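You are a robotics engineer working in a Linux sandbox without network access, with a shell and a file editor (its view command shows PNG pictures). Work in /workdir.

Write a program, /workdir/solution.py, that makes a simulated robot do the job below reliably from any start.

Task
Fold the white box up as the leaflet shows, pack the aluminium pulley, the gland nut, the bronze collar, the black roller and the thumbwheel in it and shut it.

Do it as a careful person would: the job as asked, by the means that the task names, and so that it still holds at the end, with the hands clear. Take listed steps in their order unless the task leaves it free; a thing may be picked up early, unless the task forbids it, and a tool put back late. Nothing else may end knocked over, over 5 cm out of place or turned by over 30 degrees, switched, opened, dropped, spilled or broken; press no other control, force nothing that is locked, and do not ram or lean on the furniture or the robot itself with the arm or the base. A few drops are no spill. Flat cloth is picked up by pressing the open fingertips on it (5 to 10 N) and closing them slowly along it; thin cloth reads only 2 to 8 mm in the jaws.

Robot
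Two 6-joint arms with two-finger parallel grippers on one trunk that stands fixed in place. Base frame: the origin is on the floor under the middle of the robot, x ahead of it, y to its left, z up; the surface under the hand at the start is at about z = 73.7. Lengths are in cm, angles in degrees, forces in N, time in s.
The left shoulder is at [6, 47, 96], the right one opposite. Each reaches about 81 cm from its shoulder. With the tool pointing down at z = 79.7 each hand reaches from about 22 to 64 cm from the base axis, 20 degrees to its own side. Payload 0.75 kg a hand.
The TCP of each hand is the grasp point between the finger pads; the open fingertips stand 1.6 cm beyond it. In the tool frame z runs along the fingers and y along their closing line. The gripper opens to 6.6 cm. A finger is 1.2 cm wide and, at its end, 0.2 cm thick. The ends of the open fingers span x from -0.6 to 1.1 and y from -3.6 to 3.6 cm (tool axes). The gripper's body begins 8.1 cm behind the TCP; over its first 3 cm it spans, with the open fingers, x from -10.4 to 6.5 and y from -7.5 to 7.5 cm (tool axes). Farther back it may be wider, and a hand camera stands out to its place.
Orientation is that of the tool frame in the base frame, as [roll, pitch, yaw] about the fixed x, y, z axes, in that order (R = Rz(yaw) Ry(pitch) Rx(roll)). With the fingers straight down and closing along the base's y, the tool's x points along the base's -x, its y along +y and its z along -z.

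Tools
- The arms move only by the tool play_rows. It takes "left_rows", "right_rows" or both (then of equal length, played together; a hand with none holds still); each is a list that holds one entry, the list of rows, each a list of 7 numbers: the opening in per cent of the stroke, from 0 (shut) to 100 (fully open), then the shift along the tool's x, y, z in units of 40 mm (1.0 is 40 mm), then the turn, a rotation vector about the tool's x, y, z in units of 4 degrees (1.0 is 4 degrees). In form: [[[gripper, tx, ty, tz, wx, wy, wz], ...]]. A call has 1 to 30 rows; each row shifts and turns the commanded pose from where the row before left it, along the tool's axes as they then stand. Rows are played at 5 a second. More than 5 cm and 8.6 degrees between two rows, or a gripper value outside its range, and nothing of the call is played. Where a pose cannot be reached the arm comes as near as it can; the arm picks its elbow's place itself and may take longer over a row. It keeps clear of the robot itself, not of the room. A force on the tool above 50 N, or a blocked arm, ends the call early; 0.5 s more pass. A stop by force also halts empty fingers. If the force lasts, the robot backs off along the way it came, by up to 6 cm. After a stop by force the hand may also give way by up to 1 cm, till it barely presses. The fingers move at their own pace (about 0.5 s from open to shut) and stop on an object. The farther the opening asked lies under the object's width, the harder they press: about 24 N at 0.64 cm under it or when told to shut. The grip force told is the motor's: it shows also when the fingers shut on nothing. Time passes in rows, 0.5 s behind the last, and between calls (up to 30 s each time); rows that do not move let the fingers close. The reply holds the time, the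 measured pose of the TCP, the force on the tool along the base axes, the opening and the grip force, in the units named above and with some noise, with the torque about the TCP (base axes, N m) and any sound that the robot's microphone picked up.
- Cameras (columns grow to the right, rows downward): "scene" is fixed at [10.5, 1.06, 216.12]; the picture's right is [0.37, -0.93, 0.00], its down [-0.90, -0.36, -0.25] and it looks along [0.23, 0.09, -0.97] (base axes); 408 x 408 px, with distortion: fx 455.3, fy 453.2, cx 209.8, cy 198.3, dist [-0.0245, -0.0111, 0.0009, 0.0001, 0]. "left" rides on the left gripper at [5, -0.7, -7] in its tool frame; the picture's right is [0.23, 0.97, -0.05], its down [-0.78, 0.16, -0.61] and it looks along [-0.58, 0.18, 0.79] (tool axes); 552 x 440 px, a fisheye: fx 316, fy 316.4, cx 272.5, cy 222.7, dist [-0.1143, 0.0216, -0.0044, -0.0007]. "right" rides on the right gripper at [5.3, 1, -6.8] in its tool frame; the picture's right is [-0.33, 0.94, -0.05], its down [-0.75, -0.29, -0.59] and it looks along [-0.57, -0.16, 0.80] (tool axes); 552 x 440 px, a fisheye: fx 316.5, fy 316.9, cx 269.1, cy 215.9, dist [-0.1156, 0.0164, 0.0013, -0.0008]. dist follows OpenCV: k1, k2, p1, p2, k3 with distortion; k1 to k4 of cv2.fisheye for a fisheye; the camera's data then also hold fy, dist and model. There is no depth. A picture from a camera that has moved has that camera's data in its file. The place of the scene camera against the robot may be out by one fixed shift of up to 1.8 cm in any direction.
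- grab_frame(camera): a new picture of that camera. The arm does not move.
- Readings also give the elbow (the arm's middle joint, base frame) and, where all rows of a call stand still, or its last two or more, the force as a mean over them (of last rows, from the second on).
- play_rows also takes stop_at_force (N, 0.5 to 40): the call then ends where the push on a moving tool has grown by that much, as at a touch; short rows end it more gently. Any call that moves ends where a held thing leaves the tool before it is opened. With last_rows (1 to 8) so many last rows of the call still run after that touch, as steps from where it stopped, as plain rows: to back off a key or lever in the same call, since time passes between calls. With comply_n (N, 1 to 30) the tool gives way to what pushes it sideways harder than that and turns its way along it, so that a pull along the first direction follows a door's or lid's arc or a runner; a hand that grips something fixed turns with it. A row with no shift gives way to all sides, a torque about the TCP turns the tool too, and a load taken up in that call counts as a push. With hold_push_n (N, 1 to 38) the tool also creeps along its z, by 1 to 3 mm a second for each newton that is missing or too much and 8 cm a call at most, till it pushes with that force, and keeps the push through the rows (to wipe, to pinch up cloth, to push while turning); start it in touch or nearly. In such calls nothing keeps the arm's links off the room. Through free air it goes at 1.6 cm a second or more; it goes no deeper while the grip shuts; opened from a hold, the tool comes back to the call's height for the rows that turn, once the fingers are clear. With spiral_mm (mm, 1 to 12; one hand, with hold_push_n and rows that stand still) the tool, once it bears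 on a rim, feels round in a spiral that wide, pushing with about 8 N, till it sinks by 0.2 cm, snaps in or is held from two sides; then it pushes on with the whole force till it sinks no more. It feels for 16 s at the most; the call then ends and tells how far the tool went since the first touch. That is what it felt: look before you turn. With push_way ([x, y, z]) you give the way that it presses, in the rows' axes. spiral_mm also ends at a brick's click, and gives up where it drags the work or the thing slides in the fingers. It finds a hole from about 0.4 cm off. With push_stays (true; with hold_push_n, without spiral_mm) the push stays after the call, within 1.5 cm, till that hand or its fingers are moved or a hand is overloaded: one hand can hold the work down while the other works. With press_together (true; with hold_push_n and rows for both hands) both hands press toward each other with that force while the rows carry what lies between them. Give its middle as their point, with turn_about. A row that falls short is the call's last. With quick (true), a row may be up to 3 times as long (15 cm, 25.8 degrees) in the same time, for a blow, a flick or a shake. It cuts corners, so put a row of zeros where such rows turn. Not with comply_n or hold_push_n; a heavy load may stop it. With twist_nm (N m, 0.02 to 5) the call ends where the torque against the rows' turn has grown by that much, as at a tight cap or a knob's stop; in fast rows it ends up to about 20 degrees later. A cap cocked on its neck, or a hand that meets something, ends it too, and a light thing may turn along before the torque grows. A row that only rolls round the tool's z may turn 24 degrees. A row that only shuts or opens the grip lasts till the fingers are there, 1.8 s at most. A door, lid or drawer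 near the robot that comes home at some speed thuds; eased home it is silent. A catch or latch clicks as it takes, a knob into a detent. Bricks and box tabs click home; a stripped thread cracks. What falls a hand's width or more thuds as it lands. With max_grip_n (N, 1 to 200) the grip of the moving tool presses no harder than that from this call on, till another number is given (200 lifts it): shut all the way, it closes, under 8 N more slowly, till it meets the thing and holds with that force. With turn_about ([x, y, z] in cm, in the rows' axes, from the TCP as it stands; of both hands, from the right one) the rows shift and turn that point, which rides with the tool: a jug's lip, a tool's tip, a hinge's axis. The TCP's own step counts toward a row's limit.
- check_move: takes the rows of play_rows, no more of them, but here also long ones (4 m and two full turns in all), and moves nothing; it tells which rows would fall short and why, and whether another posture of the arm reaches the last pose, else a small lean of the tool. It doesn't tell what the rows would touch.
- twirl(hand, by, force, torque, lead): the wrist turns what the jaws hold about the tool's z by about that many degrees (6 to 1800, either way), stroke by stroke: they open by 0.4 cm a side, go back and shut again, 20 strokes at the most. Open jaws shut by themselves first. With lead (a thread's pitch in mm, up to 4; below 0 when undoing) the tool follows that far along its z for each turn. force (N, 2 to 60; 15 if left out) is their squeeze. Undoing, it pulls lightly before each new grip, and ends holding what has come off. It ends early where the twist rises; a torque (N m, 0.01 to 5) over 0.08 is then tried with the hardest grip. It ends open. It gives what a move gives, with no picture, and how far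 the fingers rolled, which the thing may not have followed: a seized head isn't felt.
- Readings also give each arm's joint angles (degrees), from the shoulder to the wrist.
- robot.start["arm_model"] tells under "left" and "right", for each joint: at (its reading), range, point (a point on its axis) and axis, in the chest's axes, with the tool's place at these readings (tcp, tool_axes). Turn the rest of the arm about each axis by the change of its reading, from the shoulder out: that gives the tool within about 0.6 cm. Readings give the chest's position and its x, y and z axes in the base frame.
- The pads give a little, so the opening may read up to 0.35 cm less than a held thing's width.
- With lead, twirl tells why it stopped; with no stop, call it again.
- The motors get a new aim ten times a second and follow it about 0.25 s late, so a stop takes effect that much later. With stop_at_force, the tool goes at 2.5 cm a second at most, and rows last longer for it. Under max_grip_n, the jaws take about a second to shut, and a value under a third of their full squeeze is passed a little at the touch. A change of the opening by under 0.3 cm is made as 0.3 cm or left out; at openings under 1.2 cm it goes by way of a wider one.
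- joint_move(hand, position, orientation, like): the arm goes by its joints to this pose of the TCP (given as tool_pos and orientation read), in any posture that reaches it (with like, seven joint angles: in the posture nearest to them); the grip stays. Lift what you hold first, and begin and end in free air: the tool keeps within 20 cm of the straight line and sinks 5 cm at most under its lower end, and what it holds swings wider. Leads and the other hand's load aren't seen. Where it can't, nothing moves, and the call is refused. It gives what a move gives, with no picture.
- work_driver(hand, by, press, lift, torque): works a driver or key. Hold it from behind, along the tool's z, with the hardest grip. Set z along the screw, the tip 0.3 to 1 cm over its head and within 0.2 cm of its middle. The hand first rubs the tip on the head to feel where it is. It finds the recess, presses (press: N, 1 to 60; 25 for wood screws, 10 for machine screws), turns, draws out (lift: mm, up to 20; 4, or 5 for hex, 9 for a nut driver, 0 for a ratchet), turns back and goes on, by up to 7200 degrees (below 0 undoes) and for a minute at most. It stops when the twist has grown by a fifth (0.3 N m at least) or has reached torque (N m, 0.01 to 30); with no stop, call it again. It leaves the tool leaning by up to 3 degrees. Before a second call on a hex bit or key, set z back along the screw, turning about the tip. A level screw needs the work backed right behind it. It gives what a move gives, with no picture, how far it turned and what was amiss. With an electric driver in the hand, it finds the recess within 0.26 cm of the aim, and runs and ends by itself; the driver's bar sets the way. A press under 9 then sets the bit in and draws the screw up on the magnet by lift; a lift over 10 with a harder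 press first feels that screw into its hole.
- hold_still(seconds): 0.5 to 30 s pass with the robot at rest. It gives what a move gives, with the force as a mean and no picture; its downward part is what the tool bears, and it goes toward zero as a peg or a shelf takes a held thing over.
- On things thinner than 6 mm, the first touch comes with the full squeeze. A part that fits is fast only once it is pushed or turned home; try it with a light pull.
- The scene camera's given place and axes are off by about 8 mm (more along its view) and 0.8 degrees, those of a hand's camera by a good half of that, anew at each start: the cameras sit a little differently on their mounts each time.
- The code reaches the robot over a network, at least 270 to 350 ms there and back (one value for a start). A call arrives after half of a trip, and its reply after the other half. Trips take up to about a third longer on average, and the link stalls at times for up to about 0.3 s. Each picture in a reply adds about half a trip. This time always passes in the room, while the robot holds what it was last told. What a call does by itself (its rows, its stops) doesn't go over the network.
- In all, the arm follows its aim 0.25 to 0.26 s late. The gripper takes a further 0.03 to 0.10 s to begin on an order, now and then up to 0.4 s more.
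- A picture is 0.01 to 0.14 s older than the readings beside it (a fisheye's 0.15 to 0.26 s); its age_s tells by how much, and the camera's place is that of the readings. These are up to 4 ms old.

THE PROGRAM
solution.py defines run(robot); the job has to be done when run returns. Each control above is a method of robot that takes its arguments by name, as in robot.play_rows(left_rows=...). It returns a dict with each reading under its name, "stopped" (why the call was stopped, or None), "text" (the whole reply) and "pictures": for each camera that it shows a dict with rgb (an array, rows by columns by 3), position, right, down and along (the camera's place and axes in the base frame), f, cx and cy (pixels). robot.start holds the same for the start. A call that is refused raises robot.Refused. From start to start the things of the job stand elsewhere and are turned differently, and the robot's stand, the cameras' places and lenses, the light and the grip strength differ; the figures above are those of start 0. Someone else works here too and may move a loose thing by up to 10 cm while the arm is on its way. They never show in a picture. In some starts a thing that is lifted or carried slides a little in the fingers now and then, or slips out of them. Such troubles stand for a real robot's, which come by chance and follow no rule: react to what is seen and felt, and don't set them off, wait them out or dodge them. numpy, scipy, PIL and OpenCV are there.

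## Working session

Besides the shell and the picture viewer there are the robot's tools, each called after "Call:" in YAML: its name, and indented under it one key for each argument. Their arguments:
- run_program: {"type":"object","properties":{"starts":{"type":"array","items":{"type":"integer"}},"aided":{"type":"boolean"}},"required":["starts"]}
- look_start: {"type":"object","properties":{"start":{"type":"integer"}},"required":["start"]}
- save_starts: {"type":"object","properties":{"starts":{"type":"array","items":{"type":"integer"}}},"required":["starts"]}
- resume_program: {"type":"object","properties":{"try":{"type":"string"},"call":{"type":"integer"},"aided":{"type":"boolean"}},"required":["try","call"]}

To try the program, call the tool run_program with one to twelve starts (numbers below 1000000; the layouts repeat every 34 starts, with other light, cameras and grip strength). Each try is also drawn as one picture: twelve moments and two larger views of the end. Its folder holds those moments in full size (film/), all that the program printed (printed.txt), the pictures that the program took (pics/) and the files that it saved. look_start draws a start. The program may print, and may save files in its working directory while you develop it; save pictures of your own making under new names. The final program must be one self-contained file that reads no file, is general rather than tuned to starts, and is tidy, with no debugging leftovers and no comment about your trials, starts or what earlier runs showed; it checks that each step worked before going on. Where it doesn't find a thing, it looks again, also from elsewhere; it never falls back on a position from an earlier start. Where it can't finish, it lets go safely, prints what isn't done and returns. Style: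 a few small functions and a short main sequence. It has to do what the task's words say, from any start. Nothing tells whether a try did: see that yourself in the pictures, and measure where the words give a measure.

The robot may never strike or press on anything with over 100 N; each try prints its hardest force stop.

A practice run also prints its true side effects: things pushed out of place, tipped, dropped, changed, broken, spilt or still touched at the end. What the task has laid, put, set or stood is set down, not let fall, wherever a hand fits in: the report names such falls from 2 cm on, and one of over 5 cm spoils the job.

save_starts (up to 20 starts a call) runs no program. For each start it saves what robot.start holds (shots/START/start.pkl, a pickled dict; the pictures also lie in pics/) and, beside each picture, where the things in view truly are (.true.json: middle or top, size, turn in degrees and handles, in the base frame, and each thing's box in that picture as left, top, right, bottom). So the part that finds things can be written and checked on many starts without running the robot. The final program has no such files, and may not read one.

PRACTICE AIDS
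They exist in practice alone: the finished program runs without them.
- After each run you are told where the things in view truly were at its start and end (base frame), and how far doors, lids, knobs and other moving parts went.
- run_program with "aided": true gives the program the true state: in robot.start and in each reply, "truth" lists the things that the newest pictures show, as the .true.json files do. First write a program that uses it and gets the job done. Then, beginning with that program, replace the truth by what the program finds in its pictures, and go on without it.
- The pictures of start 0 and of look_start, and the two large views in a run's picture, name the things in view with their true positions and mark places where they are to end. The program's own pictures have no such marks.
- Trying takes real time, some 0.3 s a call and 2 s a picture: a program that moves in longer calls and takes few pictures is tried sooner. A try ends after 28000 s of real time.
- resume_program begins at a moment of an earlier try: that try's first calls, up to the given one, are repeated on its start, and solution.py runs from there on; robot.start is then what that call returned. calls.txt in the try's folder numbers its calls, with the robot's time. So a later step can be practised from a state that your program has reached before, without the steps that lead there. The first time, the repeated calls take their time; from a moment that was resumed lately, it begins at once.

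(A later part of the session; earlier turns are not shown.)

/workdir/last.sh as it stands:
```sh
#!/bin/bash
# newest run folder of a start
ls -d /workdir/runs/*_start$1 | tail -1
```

```bash
cd /workdir && cat $(./last.sh 10)/log.txt | sed 's/ w[0-9.]*//g; s/, 73.2//; s/box=//'
```

```text
2 l[-14.05 43.58 26.69] e[-3.10 32.03 -3.51] F[7 -2 2] r[-10.46 -14.31 24.70] e[0.07 -0.00 -0.01] F[2 3 1] (43.3, 2.2, 0.0, 0) 
4 l[-14.07 43.59 26.66] e[-0.02 0.00 -0.03] F[7 -2 2] r[-13.41 -48.28 26.69] e[-2.88 -33.97 1.98] F[7 1 4]  
10 l[-2.97 4.93 4.09] e[0.03 -0.07 0.09] F[-7 5 5] r[-13.00 -3.79 5.04] e[-0.14 0.21 0.02] F[-4 -12 2]  
12 l[-1.91 1.94 0.76] e[0.09 -0.06 0.16] F[-7 5 5]  
14 l[-1.84 1.82 0.53] e[0.16 -0.18 0.33] F[-3 4 20] (43.4, 2.1, 0.0, 0) 
pry Ls 6
15 r[-12.76 -3.08 1.45] e[0.08 0.02 0.03] F[-4 -11 4]  
16 r[-12.78 -2.98 0.89] e[-0.05 0.12 -0.04] F[-4 -7 3]  
17 l[-1.79 1.81 0.53] e[0.21 -0.19 0.33] F[-1 3 20] r[-11.93 -3.17 0.88] e[0.10 -0.07 -0.05] F[-11 -14 5]  
19 r[-11.88 -3.20 1.17] e[0.15 -0.10 -0.26] F[-2 7 -8] (43.4, 2.1, 0.0, 0) Ls=3 
20 r[-10.20 -3.72 2.48] e[1.83 -0.62 0.25] F[3 6 -6] (43.5, 2.1, 0.0, 0) 
22 l[-1.74 1.79 0.53] e[0.26 -0.21 0.33] F[-1 2 18] r[-13.07 -2.91 2.37] e[-0.04 0.19 0.14] F[6 13 -5]  
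pry Ls 9
23 r[-12.69 -3.03 1.53] e[0.04 0.07 0.11] F[-6 -11 3]  
24 r[-12.69 -2.99 0.89] e[-0.06 0.11 -0.04] F[-3 -8 3]  
26 l[-1.51 1.79 0.52] e[0.49 -0.21 0.32] F[3 -0 16] r[-11.53 -3.38 0.93] e[0.40 -0.28 0.00] F[-8 -4 4] (43.8, 2.1, 0.0, 0) 
28 r[-11.50 -3.38 1.21] e[0.43 -0.28 -0.22] F[-6 1 -7] (43.8, 2.1, 1.0, 0) Ls=4 
29 l[-1.67 1.83 0.53] e[0.33 -0.17 0.33] F[0 3 17] r[-9.29 -4.23 2.59] e[2.64 -1.13 0.36] F[1 3 -5] (43.6, 2.1, 1.0, 0) 
31 l[-1.71 1.79 0.53] e[0.29 -0.21 0.33] F[4 -2 16] r[-12.95 -2.89 2.36] e[-0.02 0.21 0.13] F[6 13 -6]  
pry Ls 12
32 r[-12.51 -3.26 1.56] e[0.06 0.07 0.14] F[1 3 3]  
33 r[-12.57 -3.34 0.88] e[-0.09 -0.02 -0.04] F[-5 -11 4]  
35 l[-1.60 1.81 0.51] e[0.40 -0.19 0.31] F[6 0 16] r[-11.54 -3.59 0.91] e[0.23 -0.28 -0.02] F[-15 -14 4] (43.7, 2.1, 1.0, 0) 
36 l[-1.43 1.92 0.52] e[0.57 -0.08 0.32] F[6 -0 15] r[-11.16 -3.82 1.21] e[0.62 -0.51 -0.22] F[-7 1 -7] (44.0, 2.3, 2.0, 0) Ls=3 
38 l[-1.71 1.79 0.51] e[0.29 -0.21 0.31] F[5 0 16] r[-8.42 -4.94 2.62] e[3.36 -1.63 0.39] F[-0 -1 -5] (43.8, 2.1, 2.0, 0) 
40 l[-1.79 1.77 0.54] e[0.21 -0.23 0.34] F[0 0 18] r[-12.86 -3.20 2.29] e[-0.09 0.13 0.07] F[6 13 -6] (43.7, 2.1, 2.0, 0) 
42 r[-12.83 -3.34 5.38] e[-0.06 -0.01 0.15] F[0 -1 -6]  
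48 r[1.25 -17.49 7.91] e[0.15 -0.11 0.02] F[10 5 -5]  
50 l[0.64 -3.05 0.76] e[0.14 0.05 0.16] F[-10 8 5] (43.1, 2.6, 1.0, 0) 
52 l[0.68 -3.18 0.53] e[0.17 -0.09 0.33] F[-5 6 19] (43.2, 2.4, 0.0, 0) 
pry F 4
54 r[0.01 -16.78 2.39] e[0.11 -0.03 0.10] F[-5 -3 5]  
55 r[0.01 -16.82 1.84] e[0.11 -0.18 -0.01] F[-5 -4 4]  
56 l[0.69 -3.16 0.54] e[0.19 -0.06 0.34] F[-3 5 19] r[-0.17 -15.92 1.83] e[-0.07 0.03 -0.02] F[-9 -8 5]  
58 r[-0.50 -15.24 2.56] e[-0.40 0.70 0.21] F[6 4 -7]  
59 r[-0.42 -15.26 3.46] e[-0.32 0.69 0.31] F[9 5 -8]  
61 l[0.73 -3.23 0.53] e[0.23 -0.13 0.33] F[2 -1 17] r[0.06 -17.07 3.21] e[0.16 -0.13 0.06] F[10 5 -6]  
pry F 7
62 r[-0.11 -16.73 2.38] e[-0.01 0.02 0.09] F[-7 -4 4] (43.2, 2.3, 0.0, 0) 
63 r[-0.16 -16.81 1.82] e[-0.06 -0.16 -0.03] F[-9 -6 8]  
65 l[0.79 -3.22 0.52] e[0.29 -0.12 0.32] F[3 3 17] r[-0.15 -15.97 1.83] e[-0.05 -0.02 -0.02] F[-10 -12 6] (43.3, 2.4, 0.0, 0) 
66 r[-0.15 -15.94 2.27] e[-0.05 0.01 -0.08] F[8 -3 -9] (43.3, 2.4, 0.0, 0) T=1 F=2 
68 l[0.81 -3.32 0.53] e[0.30 -0.22 0.33] F[2 2 15] r[-1.25 -14.67 3.42] e[-1.15 1.27 0.27] F[0 0 -6] (43.3, 2.3, 0.0, 0) T=1 I=1 
69 l[0.80 -3.33 0.55] e[0.30 -0.23 0.35] F[-4 2 16] r[0.03 -16.98 3.26] e[0.13 -0.03 0.11] F[10 6 -6]  
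pry F 10
70 r[0.14 -17.04 2.42] e[0.14 -0.20 0.13] F[-8 -4 4]  
72 r[0.08 -16.84 1.82] e[0.08 -0.09 -0.03] F[-8 -6 5]  
73 l[0.78 -3.29 0.53] e[0.28 -0.19 0.33] F[-5 7 16] r[-0.68 -14.99 1.89] e[-0.68 1.05 0.03] F[-4 -6 3] (43.3, 2.3, 0.0, 0) T=2 I=2 F=5 
75 r[-0.87 -14.69 2.61] e[-0.87 1.35 0.25] F[6 1 -9] (43.3, 2.3, 0.0, 0) T=4 I=4 F=8 
76 r[-0.91 -14.55 3.48] e[-0.91 1.50 0.32] F[8 5 -10] (43.3, 2.3, 0.0, 0) T=6 I=5 F=11 
78 l[0.80 -3.36 0.54] e[0.30 -0.27 0.34] F[2 -1 16] r[0.12 -17.12 3.24] e[0.12 -0.08 0.09] F[10 6 -7] (43.3, 2.2, 0.0, 0) T=1 I=1 
104  
```

```bash
cd /workdir && ls && wc -l dev/* && cat dev/arm.py
```

```text
dev
last.sh
pics
runs
shots
solution.py
start0
tmp
  206 dev/arm.py
   26 dev/base0.py
   21 dev/cam.py
   27 dev/devlog.py
   23 dev/dry.py
   16 dev/e1.py
   43 dev/e2.py
   17 dev/e2lib.py
   27 dev/e3.py
   13 dev/e4.py
   40 dev/flat.py
   22 dev/kin.py
   44 dev/x0.py
  525 total
import cv2
import numpy as np
from scipy.spatial.transform import Rotation as Rot

X, Y, Z = np.eye(3)
SIDE = {'left': 1.0, 'right': -1.0}
UPPER_ARM, FOREARM, WRIST_TO_TCP = np.array([5.955, 0.0, 30.0]), 30.0, 19.97
TIP = np.array([0.27, 0.0, 1.58])
TOOL_AXES = np.array([[0, 0, 1.0], [0, 1, 0], [-1, 0, 0]])
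JOINT_RANGE = np.radians([[-170, 170], [-100, 67], [6, 174], [-170, 170], [-101, 122], [-171, 171]])
STIFFNESS = np.array([100.0, 350, 280, 60, 120, 20])
FRICTION = np.radians([0.25, 0.2, 0.45, 0.08, 0.15, 0.3])
LOAD_FRICTION = np.radians([0, 0.072, 0, 0, 0, 0])


def unit(v):
    return np.asarray(v, float) / np.linalg.norm(v)


def turn(axis, angle):
    """Rotation matrix about a unit axis by an angle in radians."""
    k = np.array([[0, -axis[2], axis[1]], [axis[2], 0, -axis[0]], [-axis[1], axis[0], 0]])
    return np.eye(3) + np.sin(angle) * k + (1 - np.cos(angle)) * k @ k


def rotvec(R):
    return Rot.from_matrix(R).as_rotvec()


def rotmat(v):
    return Rot.from_rotvec(v).as_matrix()


def frame(z, x):
    """Tool orientation with the fingers along z and the camera's side toward x."""
    z = unit(z)
    x = unit(x - z * np.dot(x, z))
    return np.column_stack([x, np.cross(z, x), z])


def chain(hand, q):
    """Joint axes, points on them, fingertip position and tool orientation."""
    s = -SIDE[hand]
    waist = turn(Z, s * q[0])
    shoulder = np.array([6, 47 * SIDE[hand], 96])
    elbow = shoulder + waist @ turn(Y, q[1]) @ UPPER_ARM
    fore = waist @ turn(Y, q[1] + q[2] - np.pi / 2) @ turn(X, s * q[3])
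    wrist = elbow + fore[:, 0] * FOREARM
    R = fore @ turn(Y, q[4]) @ turn(X, s * q[5]) @ TOOL_AXES
    axes = np.array([s * Z, waist[:, 1], waist[:, 1], s * fore[:, 0], fore[:, 1], s * R[:, 2]])
    return axes, np.array([shoulder, shoulder, elbow, wrist, wrist, wrist]), wrist + R @ (WRIST_TO_TCP * Z + TIP), R


def solve_joints(hand, tip, R, near):
    """Joint angles nearest to `near` that put the fingertips at a pose; None if out of reach."""
    s = -SIDE[hand]
    w = tip - R @ (WRIST_TO_TCP * Z + TIP) - [6, 47 * SIDE[hand], 96]
    d, upper, bend = np.linalg.norm(w), np.linalg.norm(UPPER_ARM), np.arctan2(UPPER_ARM[0], UPPER_ARM[2])
    if not 8 < d < upper + FOREARM - 0.3:
        return None
    lift = np.arccos((upper ** 2 + d ** 2 - FOREARM ** 2) / (2 * upper * d))
    elbow = np.pi - np.arccos((upper ** 2 + FOREARM ** 2 - d ** 2) / (2 * upper * FOREARM))
    arm = [s * np.arctan2(w[1], w[0]), np.arccos(w[2] / d) - lift - bend, elbow + bend]
    M = (turn(Z, s * arm[0]) @ turn(Y, arm[1] + arm[2] - np.pi / 2)).T @ R @ TOOL_AXES.T
    both = [np.array(arm + [s * np.arctan2(f * M[1, 0], -f * M[2, 0]), f * np.arccos(np.clip(M[0, 0], -1, 1)),
                            s * np.arctan2(f * M[0, 1], f * M[0, 2])]) for f in (1, -1)]
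    return min(both, key=lambda q: abs(q[3] - near[3]))


def gravity_torque(hand, q):
    axes, points, tip, R = chain(hand, q)
    shoulder, elbow, wrist = points[1:4]
    torque = np.zeros(6)
    for joints, mass, place in ((2, 0.79, 0.31 * shoulder + 0.69 * elbow), (3, 0.73, 0.38 * elbow + 0.62 * wrist),
                                (6, 0.72, tip + R @ [-1.9, 0, -12.0])):
        torque[:joints] += np.sum(axes * np.cross(place - points, -0.0981 * mass * Z), axis=1)[:joints]
    return torque


class Arm:
    """One arm: its readings, its commanded pose and its calibration."""

    def __init__(self, hand, reading):
        self.hand, self.offset, self.shift = hand, np.zeros(6), np.zeros(3)
        self.lean, self.bias, self.push, self.grip = np.zeros(6), np.zeros(6), np.zeros(3), 100.0
        self.read(reading)
        self.command = chain(hand, self.q)[2:]
        self.aim = self.q.copy()
        self.goal = self.pose()

    def read(self, reading):
        h = self.hand
        q = np.radians(np.delete(reading[h + '_joint angles'], 2))
        seen = Rot.from_euler('xyz', reading[h + '_orientation'], degrees=True).as_matrix()
        axes, points, tip, R = chain(h, q)
        A = np.vstack([np.cross(axes, tip - points).T * 0.06, axes.T, np.eye(6)])
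        b = np.r_[(reading[h + '_tool_pos'] + seen @ TIP - tip) * 0.06, rotvec(seen @ R.T), np.zeros(6)]
        self.q = q + np.linalg.lstsq(A, b, rcond=None)[0]
        self.width, self.force = reading[h + '_width'], np.array(reading[h + '_ft_force'])

    def pose(self):
        tip, R = chain(self.hand, self.q + self.offset)[2:]
        return tip + self.shift, R

    def joints_for(self, tip, R):
        q = solve_joints(self.hand, tip - self.shift, R, self.aim)
        if q is None or np.any(q - self.offset < JOINT_RANGE[:, 0]) or np.any(q - self.offset > JOINT_RANGE[:, 1]):
            raise Stuck(f'the {self.hand} hand cannot reach {np.round(tip, 1)}')
        return q - self.offset

    def rows_to(self, tip, R, grip, push):
        """Rows that bring the true fingertips to a pose, allowing for sag, friction and a wanted push."""
        q = self.joints_for(tip, R)
        self.lean = np.clip(self.lean + (q - self.aim) / np.radians(0.06), -1, 1)
        self.aim, self.goal, self.grip, self.push = q, (tip, R), grip, push
        axes, points = chain(self.hand, q)[:2]
        weight = gravity_torque(self.hand, q)
        q = q + self.bias + (np.cross(axes, tip - points) @ push / 100 - weight) / STIFFNESS
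        q = q + self.lean * (FRICTION + LOAD_FRICTION * np.abs(weight))
        (p0, R0), (p1, R1) = self.command, chain(self.hand, q)[2:]
        self.command = p1, R1
        shift, spin = p1 - R1 @ TIP - p0 + R0 @ TIP, rotvec(R0.T @ R1)
        n = int(max(np.linalg.norm(shift) / 4.8, np.linalg.norm(spin) / np.radians(8.4))) + 1
        return [[float(v) for v in (grip, *(shift @ R0 @ rotmat(spin * i / n) / n / 4), *(np.degrees(spin) / n / 4))]
                for i in range(n)]


class Stuck(Exception):
    """A step cannot be carried out."""


class Hands:
    def __init__(self, robot):
        self.robot = robot
        self.arm = {h: Arm(h, robot.start) for h in SIDE}
        self.reply = robot.start

    def take(self, reply):
        self.reply = reply
        for arm in self.arm.values():
            arm.read(reply)
        dev_reply(self, reply)

    def home(self, hand, tcp):
        arm = self.arm[hand]
        self.take(self.robot.joint_move(hand=hand, position=[float(v) for v in tcp], orientation=[180, 0, 180]))
        R = frame(-Z, -X)
        arm.command, arm.aim, arm.goal = (np.array(tcp) + R @ TIP, R), arm.q.copy(), arm.pose()
        arm.bias, arm.lean, arm.push = np.zeros(6), np.zeros(6), np.zeros(3)

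    def play(self, paths, step=2.5, wait=0, **options):
        """Run each hand through its waypoints (dicts of tip, R, grip, push), both hands in step."""
        rows = {h: [] for h in paths}
        for points in zip(*paths.values()):
            legs, n = {}, 1
            for h, to in zip(paths, points):
                arm = self.arm[h]
                p, R = arm.goal
                shift, spin = to.get('tip', p) - p, rotvec(R.T @ to.get('R', R))
                legs[h] = p, shift, R, spin, to.get('grip', arm.grip), arm.push, to.get('push', arm.push) - arm.push
                n = max(n, np.linalg.norm(shift) / step, np.linalg.norm(spin) / np.radians(7), np.linalg.norm(legs[h][-1]) / 4)
            for t in np.linspace(0, 1, int(np.ceil(n)) + 1)[1:]:
                for h, (p, shift, R, spin, grip, push, more) in legs.items():
                    rows[h] += self.arm[h].rows_to(p + t * shift, R @ rotmat(t * spin), grip, push + t * more)
                for h in rows:
                    rows[h] += [[rows[h][-1][0]] + [0.0] * 6] * (max(map(len, rows.values())) - len(rows[h]))
        for h in rows:
            rows[h] += [[rows[h][-1][0]] + [0.0] * 6] * wait
        for i in range(0, max(map(len, rows.values())), 30):
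            self.take(self.robot.play_rows(**{h + '_rows': [rows[h][i:i + 30]] for h in rows}, **options))

    def swing(self, goals, floor=None):
        """Go by the joints through free air to the goals, keeping the tips above both ends."""
        paths = {}
        for h, to in goals.items():
            arm = self.arm[h]
            start, arm.aim = arm.aim, np.zeros(6)
            end, arm.aim = arm.joints_for(to['tip'], to['R']), start
            poses = [chain(h, start + t * (end - start) + arm.offset)[2:] for t in np.linspace(0, 1, 13)[1:]]
            paths[h] = [dict(to, tip=tip + arm.shift, R=R, push=np.zeros(3)) for tip, R in poses]
            arm.bias = np.zeros(6)
        self.play(paths, step=4)

    def move(self, hand, step=2.5, wait=0, **to):
        self.play({hand: [to]}, step, wait)

    def error(self, hand):
        return self.arm[hand].pose()[0] - self.arm[hand].goal[0]

    def settle(self, *hands, within=0.12, tries=4):
        """Correct free hands until their tips stand at their goals."""
        for _ in range(tries):
            off = [h for h in hands if np.linalg.norm(self.error(h)) > within]
            if not off:
                return
            for h in off:
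                arm = self.arm[h]
                axes, points, tip, _ = chain(h, arm.q)
                J = np.cross(axes, tip - points).T
                need = J.T @ -self.error(h)
                free = np.where(need * arm.lean > 0, 1.0, 0.1) * [1, 1, 1, 1, 2, 0]
                free[0] = 1
                dq = free * (J.T @ np.linalg.solve(J * free @ J.T + 4 * np.eye(3), -self.error(h)))
                arm.lean = np.where(np.abs(dq) * np.linalg.norm(J, axis=0) > 0.05, np.sign(dq), arm.lean)
                arm.bias += 0.8 * dq
            self.play({h: [{}] for h in off})
```

```bash
cd /workdir && cat dev/devlog.py dev/x0.py dev/e4.py dev/dry.py; cat last.sh
```

```text
import pickle
np.set_printoptions(precision=2, suppress=True, linewidth=220)
SHORT = {'left side': 'Ls', 'right side': 'Rs', 'left front ear': 'Lfe', 'right front ear': 'Rfe', 'left back ear': 'Lbe', 'right back ear': 'Rbe', 'front wall': 'F', 'wall top': 'T', 'inner wall': 'I', 'back wall': 'B', 'lid': 'Lid', 'left lid wing': 'Lw', 'right lid wing': 'Rw', 'lid flap': 'Fl'}
TRUTH = {}
NCALL = [0]
def log(*a):
    with open('log.txt', 'a') as f: print(*a, file=f)
def truth(reply):
    for t in reply.get('truth') or []:
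        n = t['name']
        if n == 'white box': TRUTH['box'] = (*t['centre'], t['yaw'], t['tilt'])
        elif n[10:] in SHORT: TRUTH[SHORT[n[10:]]] = t['now']
    return ' '.join(f'{k}={v}' if k == 'box' else f'{k}={v:.0f}' for k, v in TRUTH.items() if k == 'box' or abs(v) > 0.5)
LAST = ['']
ORIGIN = np.zeros(3)
def vec(v, d=2): return '[' + ' '.join(f'{x:.{d}f}' for x in v) + ']'
def dev_reply(H, r):
    extra = [l[:130] for l in r['text'].split('\n') if not l.startswith(('left_', 'right_', 'chest', 'time_s', 'left joints', 'right joints'))]
    t = truth(r); parts = []
    for h, a in H.arm.items():
        p = a.pose()[0]
        if np.linalg.norm(p - getattr(a, 'shown', 0)) > 0.1 or a.goal is not getattr(a, 'shown_goal', 0):
            parts.append(f"{h[0]}{vec(p-ORIGIN)} e{vec(p-a.goal[0])} F{vec(a.force,0)} w{a.width:.1f}"); a.shown = p; a.shown_goal = a.goal
    log(f"{r['time_s']:.0f}", *parts, t if t != LAST[0] else '', r['stopped'] or '', *extra); LAST[0] = t
    with open('rec.pkl', 'ab') as f:
        pickle.dump(dict(t=r['time_s'], truth=dict(TRUTH), **{h: dict(q=a.q, cmd=a.command, aim=a.aim, lean=a.lean.copy(), push=a.push, pose=a.pose(), goal=a.goal, F=a.force, M=r[h + '_wrist_torque'], w=a.width, gf=r[h + '_grip_force']) for h, a in H.arm.items()}), f)

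CAL={'left':[-0.25, -0.22, 0.14, -1.1, -0.39, -0.03, -0.62, -0.57, -0.16],'right':[0.33, -0.2, 0.23, -0.55, -0.6, -2.32, 0.03, -0.13, -0.11]}
C0=np.array([43.3,2.2,73.25])
def B(x,y,z): return C0+[x,y,z]
def tilt(head,t):
    head,t=np.radians([head,t]); return np.array([np.cos(head)*np.sin(t),np.sin(head)*np.sin(t),-np.cos(t)])
def begin(robot):
    H=Hands(robot)
    for h,a in H.arm.items():
        a.offset=np.radians(CAL[h][:6]); a.shift=np.array(CAL[h][6:]); H.home(h,[30,46*SIDE[h],102])
    truth(robot.grab_frame(camera='scene'))
    return H
ORIGIN[:]=C0
def BR(): return turn(Z,np.radians(TRUTH['box'][3]))
def T(x,y,z): return np.array([*TRUTH['box'][:2],C0[2]])+BR()@[x,y,z]
def hook(inward,lean,xside,side=0):
    """orientation and offset of the outer finger's inner edge"""
    along=np.cross(Z,inward); along*=np.sign(along@xside)
    R=frame(inward*np.sin(np.radians(lean))-Z*np.cos(np.radians(lean)),along)
    return R,-R[:,1]*np.sign(R[:,1]@inward)*3.3
def arc(hinge,inward,r,a): return hinge-inward*r*np.cos(np.radians(a))+Z*r*np.sin(np.radians(a))
def hold(H,p,f=18):
    H.play({'left':[dict(tip=H.arm['left'].goal[0]+2*Z,push=0*Z),dict(tip=p+2*Z),dict(tip=p+.6*Z)]}); H.move('left',tip=p+.2*Z,push=-f*Z)
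def pry(H,robot,edge,inw,lean,xside,key,forces):
    h='right'
    for F in forces:
        inward=BR()@inw; R,f=hook(inward,lean,xside); e=T(*edge,0); z0=(-.15+.19*np.sin(np.radians(lean)))*Z
        log('pry',key,F)
        H.play({h:[dict(tip=e-inward*.8+2*Z-f,R=R,grip=100,push=0*Z),dict(tip=e-inward*.8+.4*Z-f)]})
        H.move(h,tip=e-inward*.7+z0-f,push=-2.5*Z)
        H.play({h:[dict(tip=e+z0-f,push=-2.5*Z+inward*3),dict(push=-2*Z+inward*F)],'left':[{},dict(push=-18*Z-inward*F*.5)]},step=.3)
        H.move(h,tip=H.arm[h].goal[0]+.5*Z,push=inward*F,step=.2)
        H.move(h,tip=H.arm[h].goal[0]+.8*Z,push=inward*F,step=.2)
        H.play({h:[dict(push=0*Z),dict(tip=H.arm[h].goal[0]-inward)],'left':[dict(push=-18*Z),{}]})
        if TRUTH.get(key,0)>5: break
def fold(H,robot,edge,inw,lean,xside,L,r,angles):
    h='right'; inward=BR()@inw; R,f=hook(inward,lean,xside); e=T(*edge,0); hinge=e+inward*L
    log('under')
    H.move(h,tip=e-inward*.8+.1*Z-f,R=R); H.move(h,tip=hinge-inward*r-f,step=.4); a0=0
    for a in angles:
        log('fold',a)
        H.play({h:[dict(tip=arc(hinge,inward,r,t)-f) for t in np.linspace(a0,a,12)]},wait=2); a0=max(0,a-85)
        H.play({h:[dict(tip=arc(hinge,inward,r,t)-f) for t in np.linspace(a,a0,8)]}); H.take(robot.hold_still(seconds=4))
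    H.move(h,tip=e-inward*1.5+2*Z-f); H.move(h,tip=e-inward*1.5+10*Z-f)
def run(robot):
    H=begin(robot)
    R,f=hook(X,18,-Y)
    H.swing({'left':dict(tip=B(-3,5,4),R=frame(tilt(-100,42),-Y*0+X*.0+tilt(80,90)),grip=0),'right':dict(tip=B(-16,-4,4)-f,R=R)})
    hold(H,T(-2,2,0))
    pry(H,robot,(-15.27,-3),X,18,-Y,'Ls',(6,9,12)); robot.grab_frame(camera='left')
    if TRUTH.get('Ls',9)>5: fold(H,robot,(-15.27,-3),X,18,-Y,5.1,4.0,(45,90,130))
    robot.grab_frame(camera='left')
    R,f=hook(Y,35,-X)
    H.move('right',tip=H.arm['right'].goal[0]+3*Z); H.swing({'right':dict(tip=T(0,-20,6)-f,R=R)})
    hold(H,T(0,-3,0))
    pry(H,robot,(0,-18.85),Y,35,-X,'F',(4,7,10)); robot.grab_frame(camera='left')
    H.take(robot.hold_still(seconds=25))
import runpy,pickle,numpy as np,os,sys
from scipy.spatial.transform import Rotation as Rot
G=runpy.run_path('/workdir/solution.py'); globals().update({k:G[k] for k in('chain','solve_joints','TIP','rotmat')})
class Dry:
    def __init__(s):
        s.start=pickle.load(open('/workdir/shots/10/start.pkl','rb')); s.q={h:np.radians(np.delete(s.start[h+'_joint angles'],2)) for h in('left','right')}; s.t=0; s.zmin=200
    def rep(s):
        r=dict(s.start); r['time_s']=s.t
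        for h,q in s.q.items():
            p,R=chain(h,q)[2:]; r[h+'_tool_pos']=p-R@TIP; r[h+'_orientation']=Rot.from_matrix(R).as_euler('xyz',degrees=True); r[h+'_joint angles']=np.degrees(np.insert(q,2,0))
        return r
    def joint_move(s,hand,position,orientation):
        R=Rot.from_euler('xyz',orientation,degrees=True).as_matrix(); s.q[hand]=solve_joints(hand,position+R@TIP,R,np.zeros(6)); return s.rep()
    def play_rows(s,**k):
        for h in s.q:
            for row in k.get(h+'_rows',[[]])[0]:
                p,R=chain(h,s.q[h])[2:]; R1=R@rotmat(np.radians(row[4:])*4); q=solve_joints(h,p-R@TIP+R@row[1:4]*4+R1@TIP,R1,s.q[h])
                if np.abs(q-s.q[h]).max()>0.5: print('jump',s.t,h,np.degrees(s.q[h]).round(),np.degrees(q).round())
                s.q[h]=q
        s.t+=1; return s.rep()
    def grab_frame(s,camera): return s.start
    def hold_still(s,seconds): return s.rep()
G['TRUTH']['box']=(43.3,2.2,73.2,0,0); os.chdir('/workdir/tmp'); d=Dry(); G['run'](d); print('ok',d.t)
#!/bin/bash
# newest run folder of a start
ls -d /workdir/runs/*_start$1 | tail -1
```

```bash
cd /workdir && cat dev/flat.py dev/cam.py; ls tmp runs
```

```text
from scipy.optimize import least_squares
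HALF=[(0,-18.85),(4.0,-18.85),(4.1,-19.1),(7.3,-19.1),(7.4,-18.85),(9.7,-18.85),(9.95,-13.93),None,(10.35,-13.7),(14.1,-13.7),(15.1,-11.9),(15.1,-7.83),None,(15.27,-7.83),(15.27,7.83),None,(15.1,7.83),(15.1,11.8),(14.1,13.55),(10.35,13.55),None,(9.9,13.8),(11.5,14.6),(13,16.2),(14.1,18.3),(14.1,26.3),(9.7,27.8),None,(9.2,28.58),(8.2,32.8),(0,32.8)]
SLOT=[(3.85,-7.75),(3.85,-7.3),(7.55,-7.3),(7.55,-7.75),(3.85,-7.75)]
def outline(step=0.4):
    P=[];N=[];I=[];k=0
    for poly in (HALF,SLOT):
        for a,b in zip(poly,poly[1:]):
            if a is None or b is None: continue
            a=np.array(a);b=np.array(b);L=np.linalg.norm(b-a);d=(b-a)/L;k+=1
            if L<0.4: continue
            n=max(1,int(L/step))
            for t in (np.arange(n)+.5)/n:
                for sx in(1,-1):
                    p=a+(b-a)*t; P.append([p[0]*sx,p[1],0.15]); N.append([d[1]*sx,-d[0],0]); I.append((k,t,*a,*b))
    return np.array(P),np.array(N),np.array(I)
def edge_matches(cam,P,N,reach):
    uv=cam.project(P); T=np.cross(N,[0,0,1]); t=cam.project(P+T*0.05)-uv; t/=np.linalg.norm(t,axis=1)[:,None]; n=np.c_[t[:,1],-t[:,0]]
    n*=np.sign(np.sum(n*(cam.project(P+N*0.05)-uv),1))[:,None]
    s=np.arange(-reach-4,reach+4.1,0.5); S=(uv[:,None]+n[:,None]*s[None,:,None]).astype(np.float32)
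    img=cv2.GaussianBlur(cam.rgb.astype(np.float32),(0,0),0.7)
    C=cv2.remap(img,S[...,0],S[...,1],cv2.INTER_LINEAR,borderValue=(np.nan,)*3)
    B=C[...,2]; g=B[:,7:-9]-B[:,9:-7]
    ins=C[:,4:-12]; out=C[:,11:-5]
    chroma=lambda c:np.log((c[...,2]+3)/(c[...,0]*.5+c[...,1]*.5+3))
    ok=(chroma(ins)-chroma(out)>0.08)&(ins[...,2]>50)&(chroma(ins)>-0.3)
    g=np.nan_to_num(g); sc=g*ok/(np.nan_to_num(ins[...,2])+30); j=sc.argmax(1); i=np.arange(len(j)); jj=np.clip(j,1,g.shape[1]-2)
    a,b,c=g[i,jj-1],g[i,jj],g[i,jj+1]; good=(sc[i,j]>0.03)&(b>=a)&(b>=c)&(j==jj)&(((P-cam.p)@cam.R)[:,2]>1)
    off=s[8:-8][jj]+0.25*(a-c)/np.minimum(a-2*b+c,-1e-6)
    return good,uv+n*off[:,None],n
def fit_cam(cam,P,N,reaches=(30,20,12,6,3,3)):
    p0,R0=cam.p.copy(),cam.R.copy(); x=np.zeros(6)
    for reach in reaches:
        good,m,n=edge_matches(cam,P,N,reach); m=m[good];n=n[good];Q=P[good]
        def res(x):
            cam.p=p0+x[:3]; cam.R=Rot.from_rotvec(x[3:]).as_matrix()@R0
            r=np.sum((cam.project(Q)-m)*n,1); c=reach/6
            return np.r_[np.sign(r)*np.sqrt(np.log1p((r/c)**2)),x[:3]/1.5,x[3:]/0.08]
        o=least_squares(res,x,x_scale=[1,1,1,.05,.05,.05]); x=o.x; res(x)
    r=np.sum((cam.project(Q)-m)*n,1)
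    return x,(np.abs(r)<1).sum(),len(r),np.median(np.abs(r)),np.sqrt(np.diag(np.linalg.inv(o.jac.T@o.jac)))
class Cam:
    """Pinhole or fisheye camera; R holds its right, down and along axes as columns."""
    def __init__(s,pic):
        s.rgb=pic['rgb']; s.p=np.array(pic['position'],float)
        u,_,vt=np.linalg.svd(np.column_stack([pic['right'],pic['down'],pic['along']])); s.R=u@vt
        s.f=np.array([pic['f'],pic.get('fy',pic['f'])]); s.c=np.array([pic['cx'],pic['cy']]); s.k=np.array(pic.get('dist',np.zeros(5)),float); s.fish=pic.get('model')=='fisheye'
    def pix(s,X):
        if s.fish:
            r=np.hypot(X[...,0],X[...,1])+1e-12; t=np.minimum(np.arctan2(r,X[...,2]),1.5); t2=t*t; k=s.k
            return X[...,:2]*(t*(1+t2*(k[0]+t2*(k[1]+t2*(k[2]+t2*k[3]))))/r)[...,None]*s.f+s.c
        z=np.maximum(X[...,2],1e-3); x=X[...,0]/z; y=X[...,1]/z; r2=np.minimum(x*x+y*y,1.5); k=s.k; g=1+r2*(k[0]+r2*(k[1]+r2*k[4]))
        return np.stack([x*g+2*k[2]*x*y+k[3]*(r2+2*x*x),y*g+k[2]*(r2+2*y*y)+2*k[3]*x*y],-1)*s.f+s.c
    def project(s,P): return s.pix((np.asarray(P,float)-s.p)@s.R)
    def dirs(s,uv):
        uv=np.asarray(uv,float).reshape(-1,1,2); K=np.array([[s.f[0],0,s.c[0]],[0,s.f[1],s.c[1]],[0,0,1]])
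        xy=(cv2.fisheye.undistortPoints(uv,K,s.k[:4]) if s.fish else cv2.undistortPoints(uv,K,s.k))[:,0]
        d=np.c_[xy,np.ones(len(xy))]; return d/np.linalg.norm(d,axis=1)[:,None]
    def hit(s,uv,z):
        d=s.dirs(uv)@s.R.T; return s.p+d*((z-s.p[2])/d[:,2])[:,None]
    def sample(s,P,img=None):
        uv=s.project(P).astype(np.float32); return cv2.remap(s.rgb if img is None else img,uv[...,0],uv[...,1],cv2.INTER_LINEAR)
runs:
002_start1
004_start0
005_start0
005_start10
005_start2
006_start10
007_start10
008_start10
009_start10
010_start10

tmp:
L.py
a.png
fits.pkl
geom.py
log.txt
m0.png
m1.png
m2.png
m3.png
mount.pkl
rec.pkl
survey.py
t.py
t2.py
t3.py
t4.py
t5.py
t6.py
t7.py
```

View /workdir/start0/pics/000_scene.png

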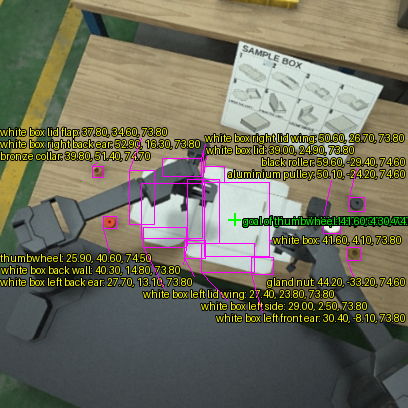

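```bash
cd /workdir && ls runs/010_start10 runs/010_start10/* | head -60; cat shots/10/pics/*scene.true.json | head -c 6000
```

```text
runs/010_start10/calls.txt
runs/010_start10/film.png
runs/010_start10/log.txt
runs/010_start10/printed.txt
runs/010_start10/rec.pkl
runs/010_start10/solution.py

runs/010_start10:
calls.txt
film
film.png
log.txt
pics
printed.txt
rec.pkl
solution.py

runs/010_start10/film:
00_0s.png
01_4s.png
02_16s.png
03_22s.png
04_28s.png
05_38s.png
06_48s.png
07_59s.png
08_65s.png
09_70s.png
10_104s.png
11_104s.png

runs/010_start10/pics:
000_left.json
000_left.png
000_right.json
000_right.png
000_scene.json
000_scene.png
003_scene.json
003_scene.png
031_left.json
031_left.png
032_left.json
032_left.png
061_left.json
061_left.png
{"time_s": 0.0, "things": [{"name": "white box", "centre": [43.3, 2.2, 73.2], "size": [20.3, 16.3, 0.3], "yaw": 0.0, "tilt": 0, "foot_top_z": [73.1, 73.4], "box": [178, 162, 236, 229]}, {"name": "aluminium pulley", "centre": [31.8, 33.6, 74.0], "size": [5.0, 5.0, 1.8], "yaw": -11.0, "tilt": 0, "foot_top_z": [73.1, 74.9], "box": [93, 230, 110, 246]}, {"name": "white box inside", "top": [43.3, 2.4, 73.4], "size": [17.6, 12.6], "yaw": 0.0}, {"name": "gland nut", "centre": [35.7, -20.8, 74.0], "size": [3.4, 3.9, 1.8], "yaw": 179.0, "tilt": 0, "foot_top_z": [73.1, 74.9], "box": [278, 209, 292, 222]}, {"name": "bronze collar", "centre": [32.6, 43.3, 74.1], "size": [3.8, 3.8, 2.0], "yaw": -45.0, "tilt": 0, "foot_top_z": [73.1, 75.1]}, {"name": "black roller", "centre": [51.7, -25.6, 74.0], "size": [4.2, 4.2, 1.8], "yaw": 5.0, "tilt": 0, "foot_top_z": [73.1, 74.9], "box": [289, 157, 303, 168]}, {"name": "thumbwheel", "centre": [51.8, -33.1, 73.9], "size": [3.6, 3.6, 1.7], "yaw": -58.0, "tilt": 0, "foot_top_z": [73.1, 74.8], "box": [313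, 156, 326, 169]}, {"name": "white box left front ear", "centre": [30.5, -8.5, 73.2], "handles": [[31.5, -10.7, 73.2]], "moves": "turns", "axis": [-1.0, 0.01, 0.0], "pivot": [30.5, -5.5, 73.2], "now": -0.0, "shut_open": [90.0, 0.0], "box": [234, 227, 255, 244]}, {"name": "white box wall top", "centre": [43.2, -11.4, 73.2], "moves": "turns", "axis": [-1.0, 0.01, 0.0], "pivot": [43.2, -11.1, 73.2], "now": -0.0, "shut_open": [90.0, 0.0], "box": [248, 163, 255, 225]}, {"name": "white box inner wall", "centre": [43.2, -14.2, 73.2], "handles": [[43.2, -16.0, 73.2]], "moves": "turns", "axis": [-1.0, 0.01, 0.0], "pivot": [43.2, -11.7, 73.2], "now": -0.0, "shut_open": [90.0, 0.0], "box": [250, 163, 271, 225]}, {"name": "white box front wall", "centre": [43.2, -8.5, 73.2], "moves": "turns", "axis": [-1.0, 0.01, 0.0], "pivot": [43.3, -6.0, 73.2], "now": -0.0, "shut_open": [90.0, 0.0], "box": [231, 161, 253, 228]}, {"name": "white box left side", "centre": [30.6, 2.3, 73.2], "moves": "turns", "axis": [0.01, 1.0, 0.0], "pivot": [33.2, 2.3, 73.2], "now": 0.0, "shut_open": [90.0, 0.0], "box": [181, 227, 236, 246]}, {"name": "white box left back ear", "centre": [30.7, 13.0, 73.2], "handles": [[31.7, 15.2, 73.2]], "moves": "turns", "axis": [1.0, -0.01, 0.0], "pivot": [30.6, 10.1, 73.2], "now": 0.0, "shut_open": [90.0, 0.0], "box": [162, 230, 182, 246]}, {"name": "white box left lid wing", "centre": [31.8, 23.5, 73.2], "handles": [[30.3, 24.7, 73.2]], "moves": "turns", "axis": [0.01, 1.0, 0.0], "pivot": [33.7, 23.2, 73.2], "now": 0.0, "shut_open": [90.0, 0.0], "box": [114, 229, 161, 244]}, {"name": "white box back wall", "centre": [43.4, 12.9, 73.2], "moves": "turns", "axis": [1.0, -0.01, 0.0], "pivot": [43.4, 10.4, 73.2], "now": -0.0, "shut_open": [90.0, 0.0], "box": [162, 165, 181, 230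]}, {"name": "white box lid", "centre": [43.4, 23.1, 73.2], "moves": "turns", "axis": [1.0, -0.01, 0.0], "pivot": [43.4, 15.5, 73.2], "now": 0.0, "shut_open": [90.0, 0.0], "box": [111, 167, 163, 231]}]}
```

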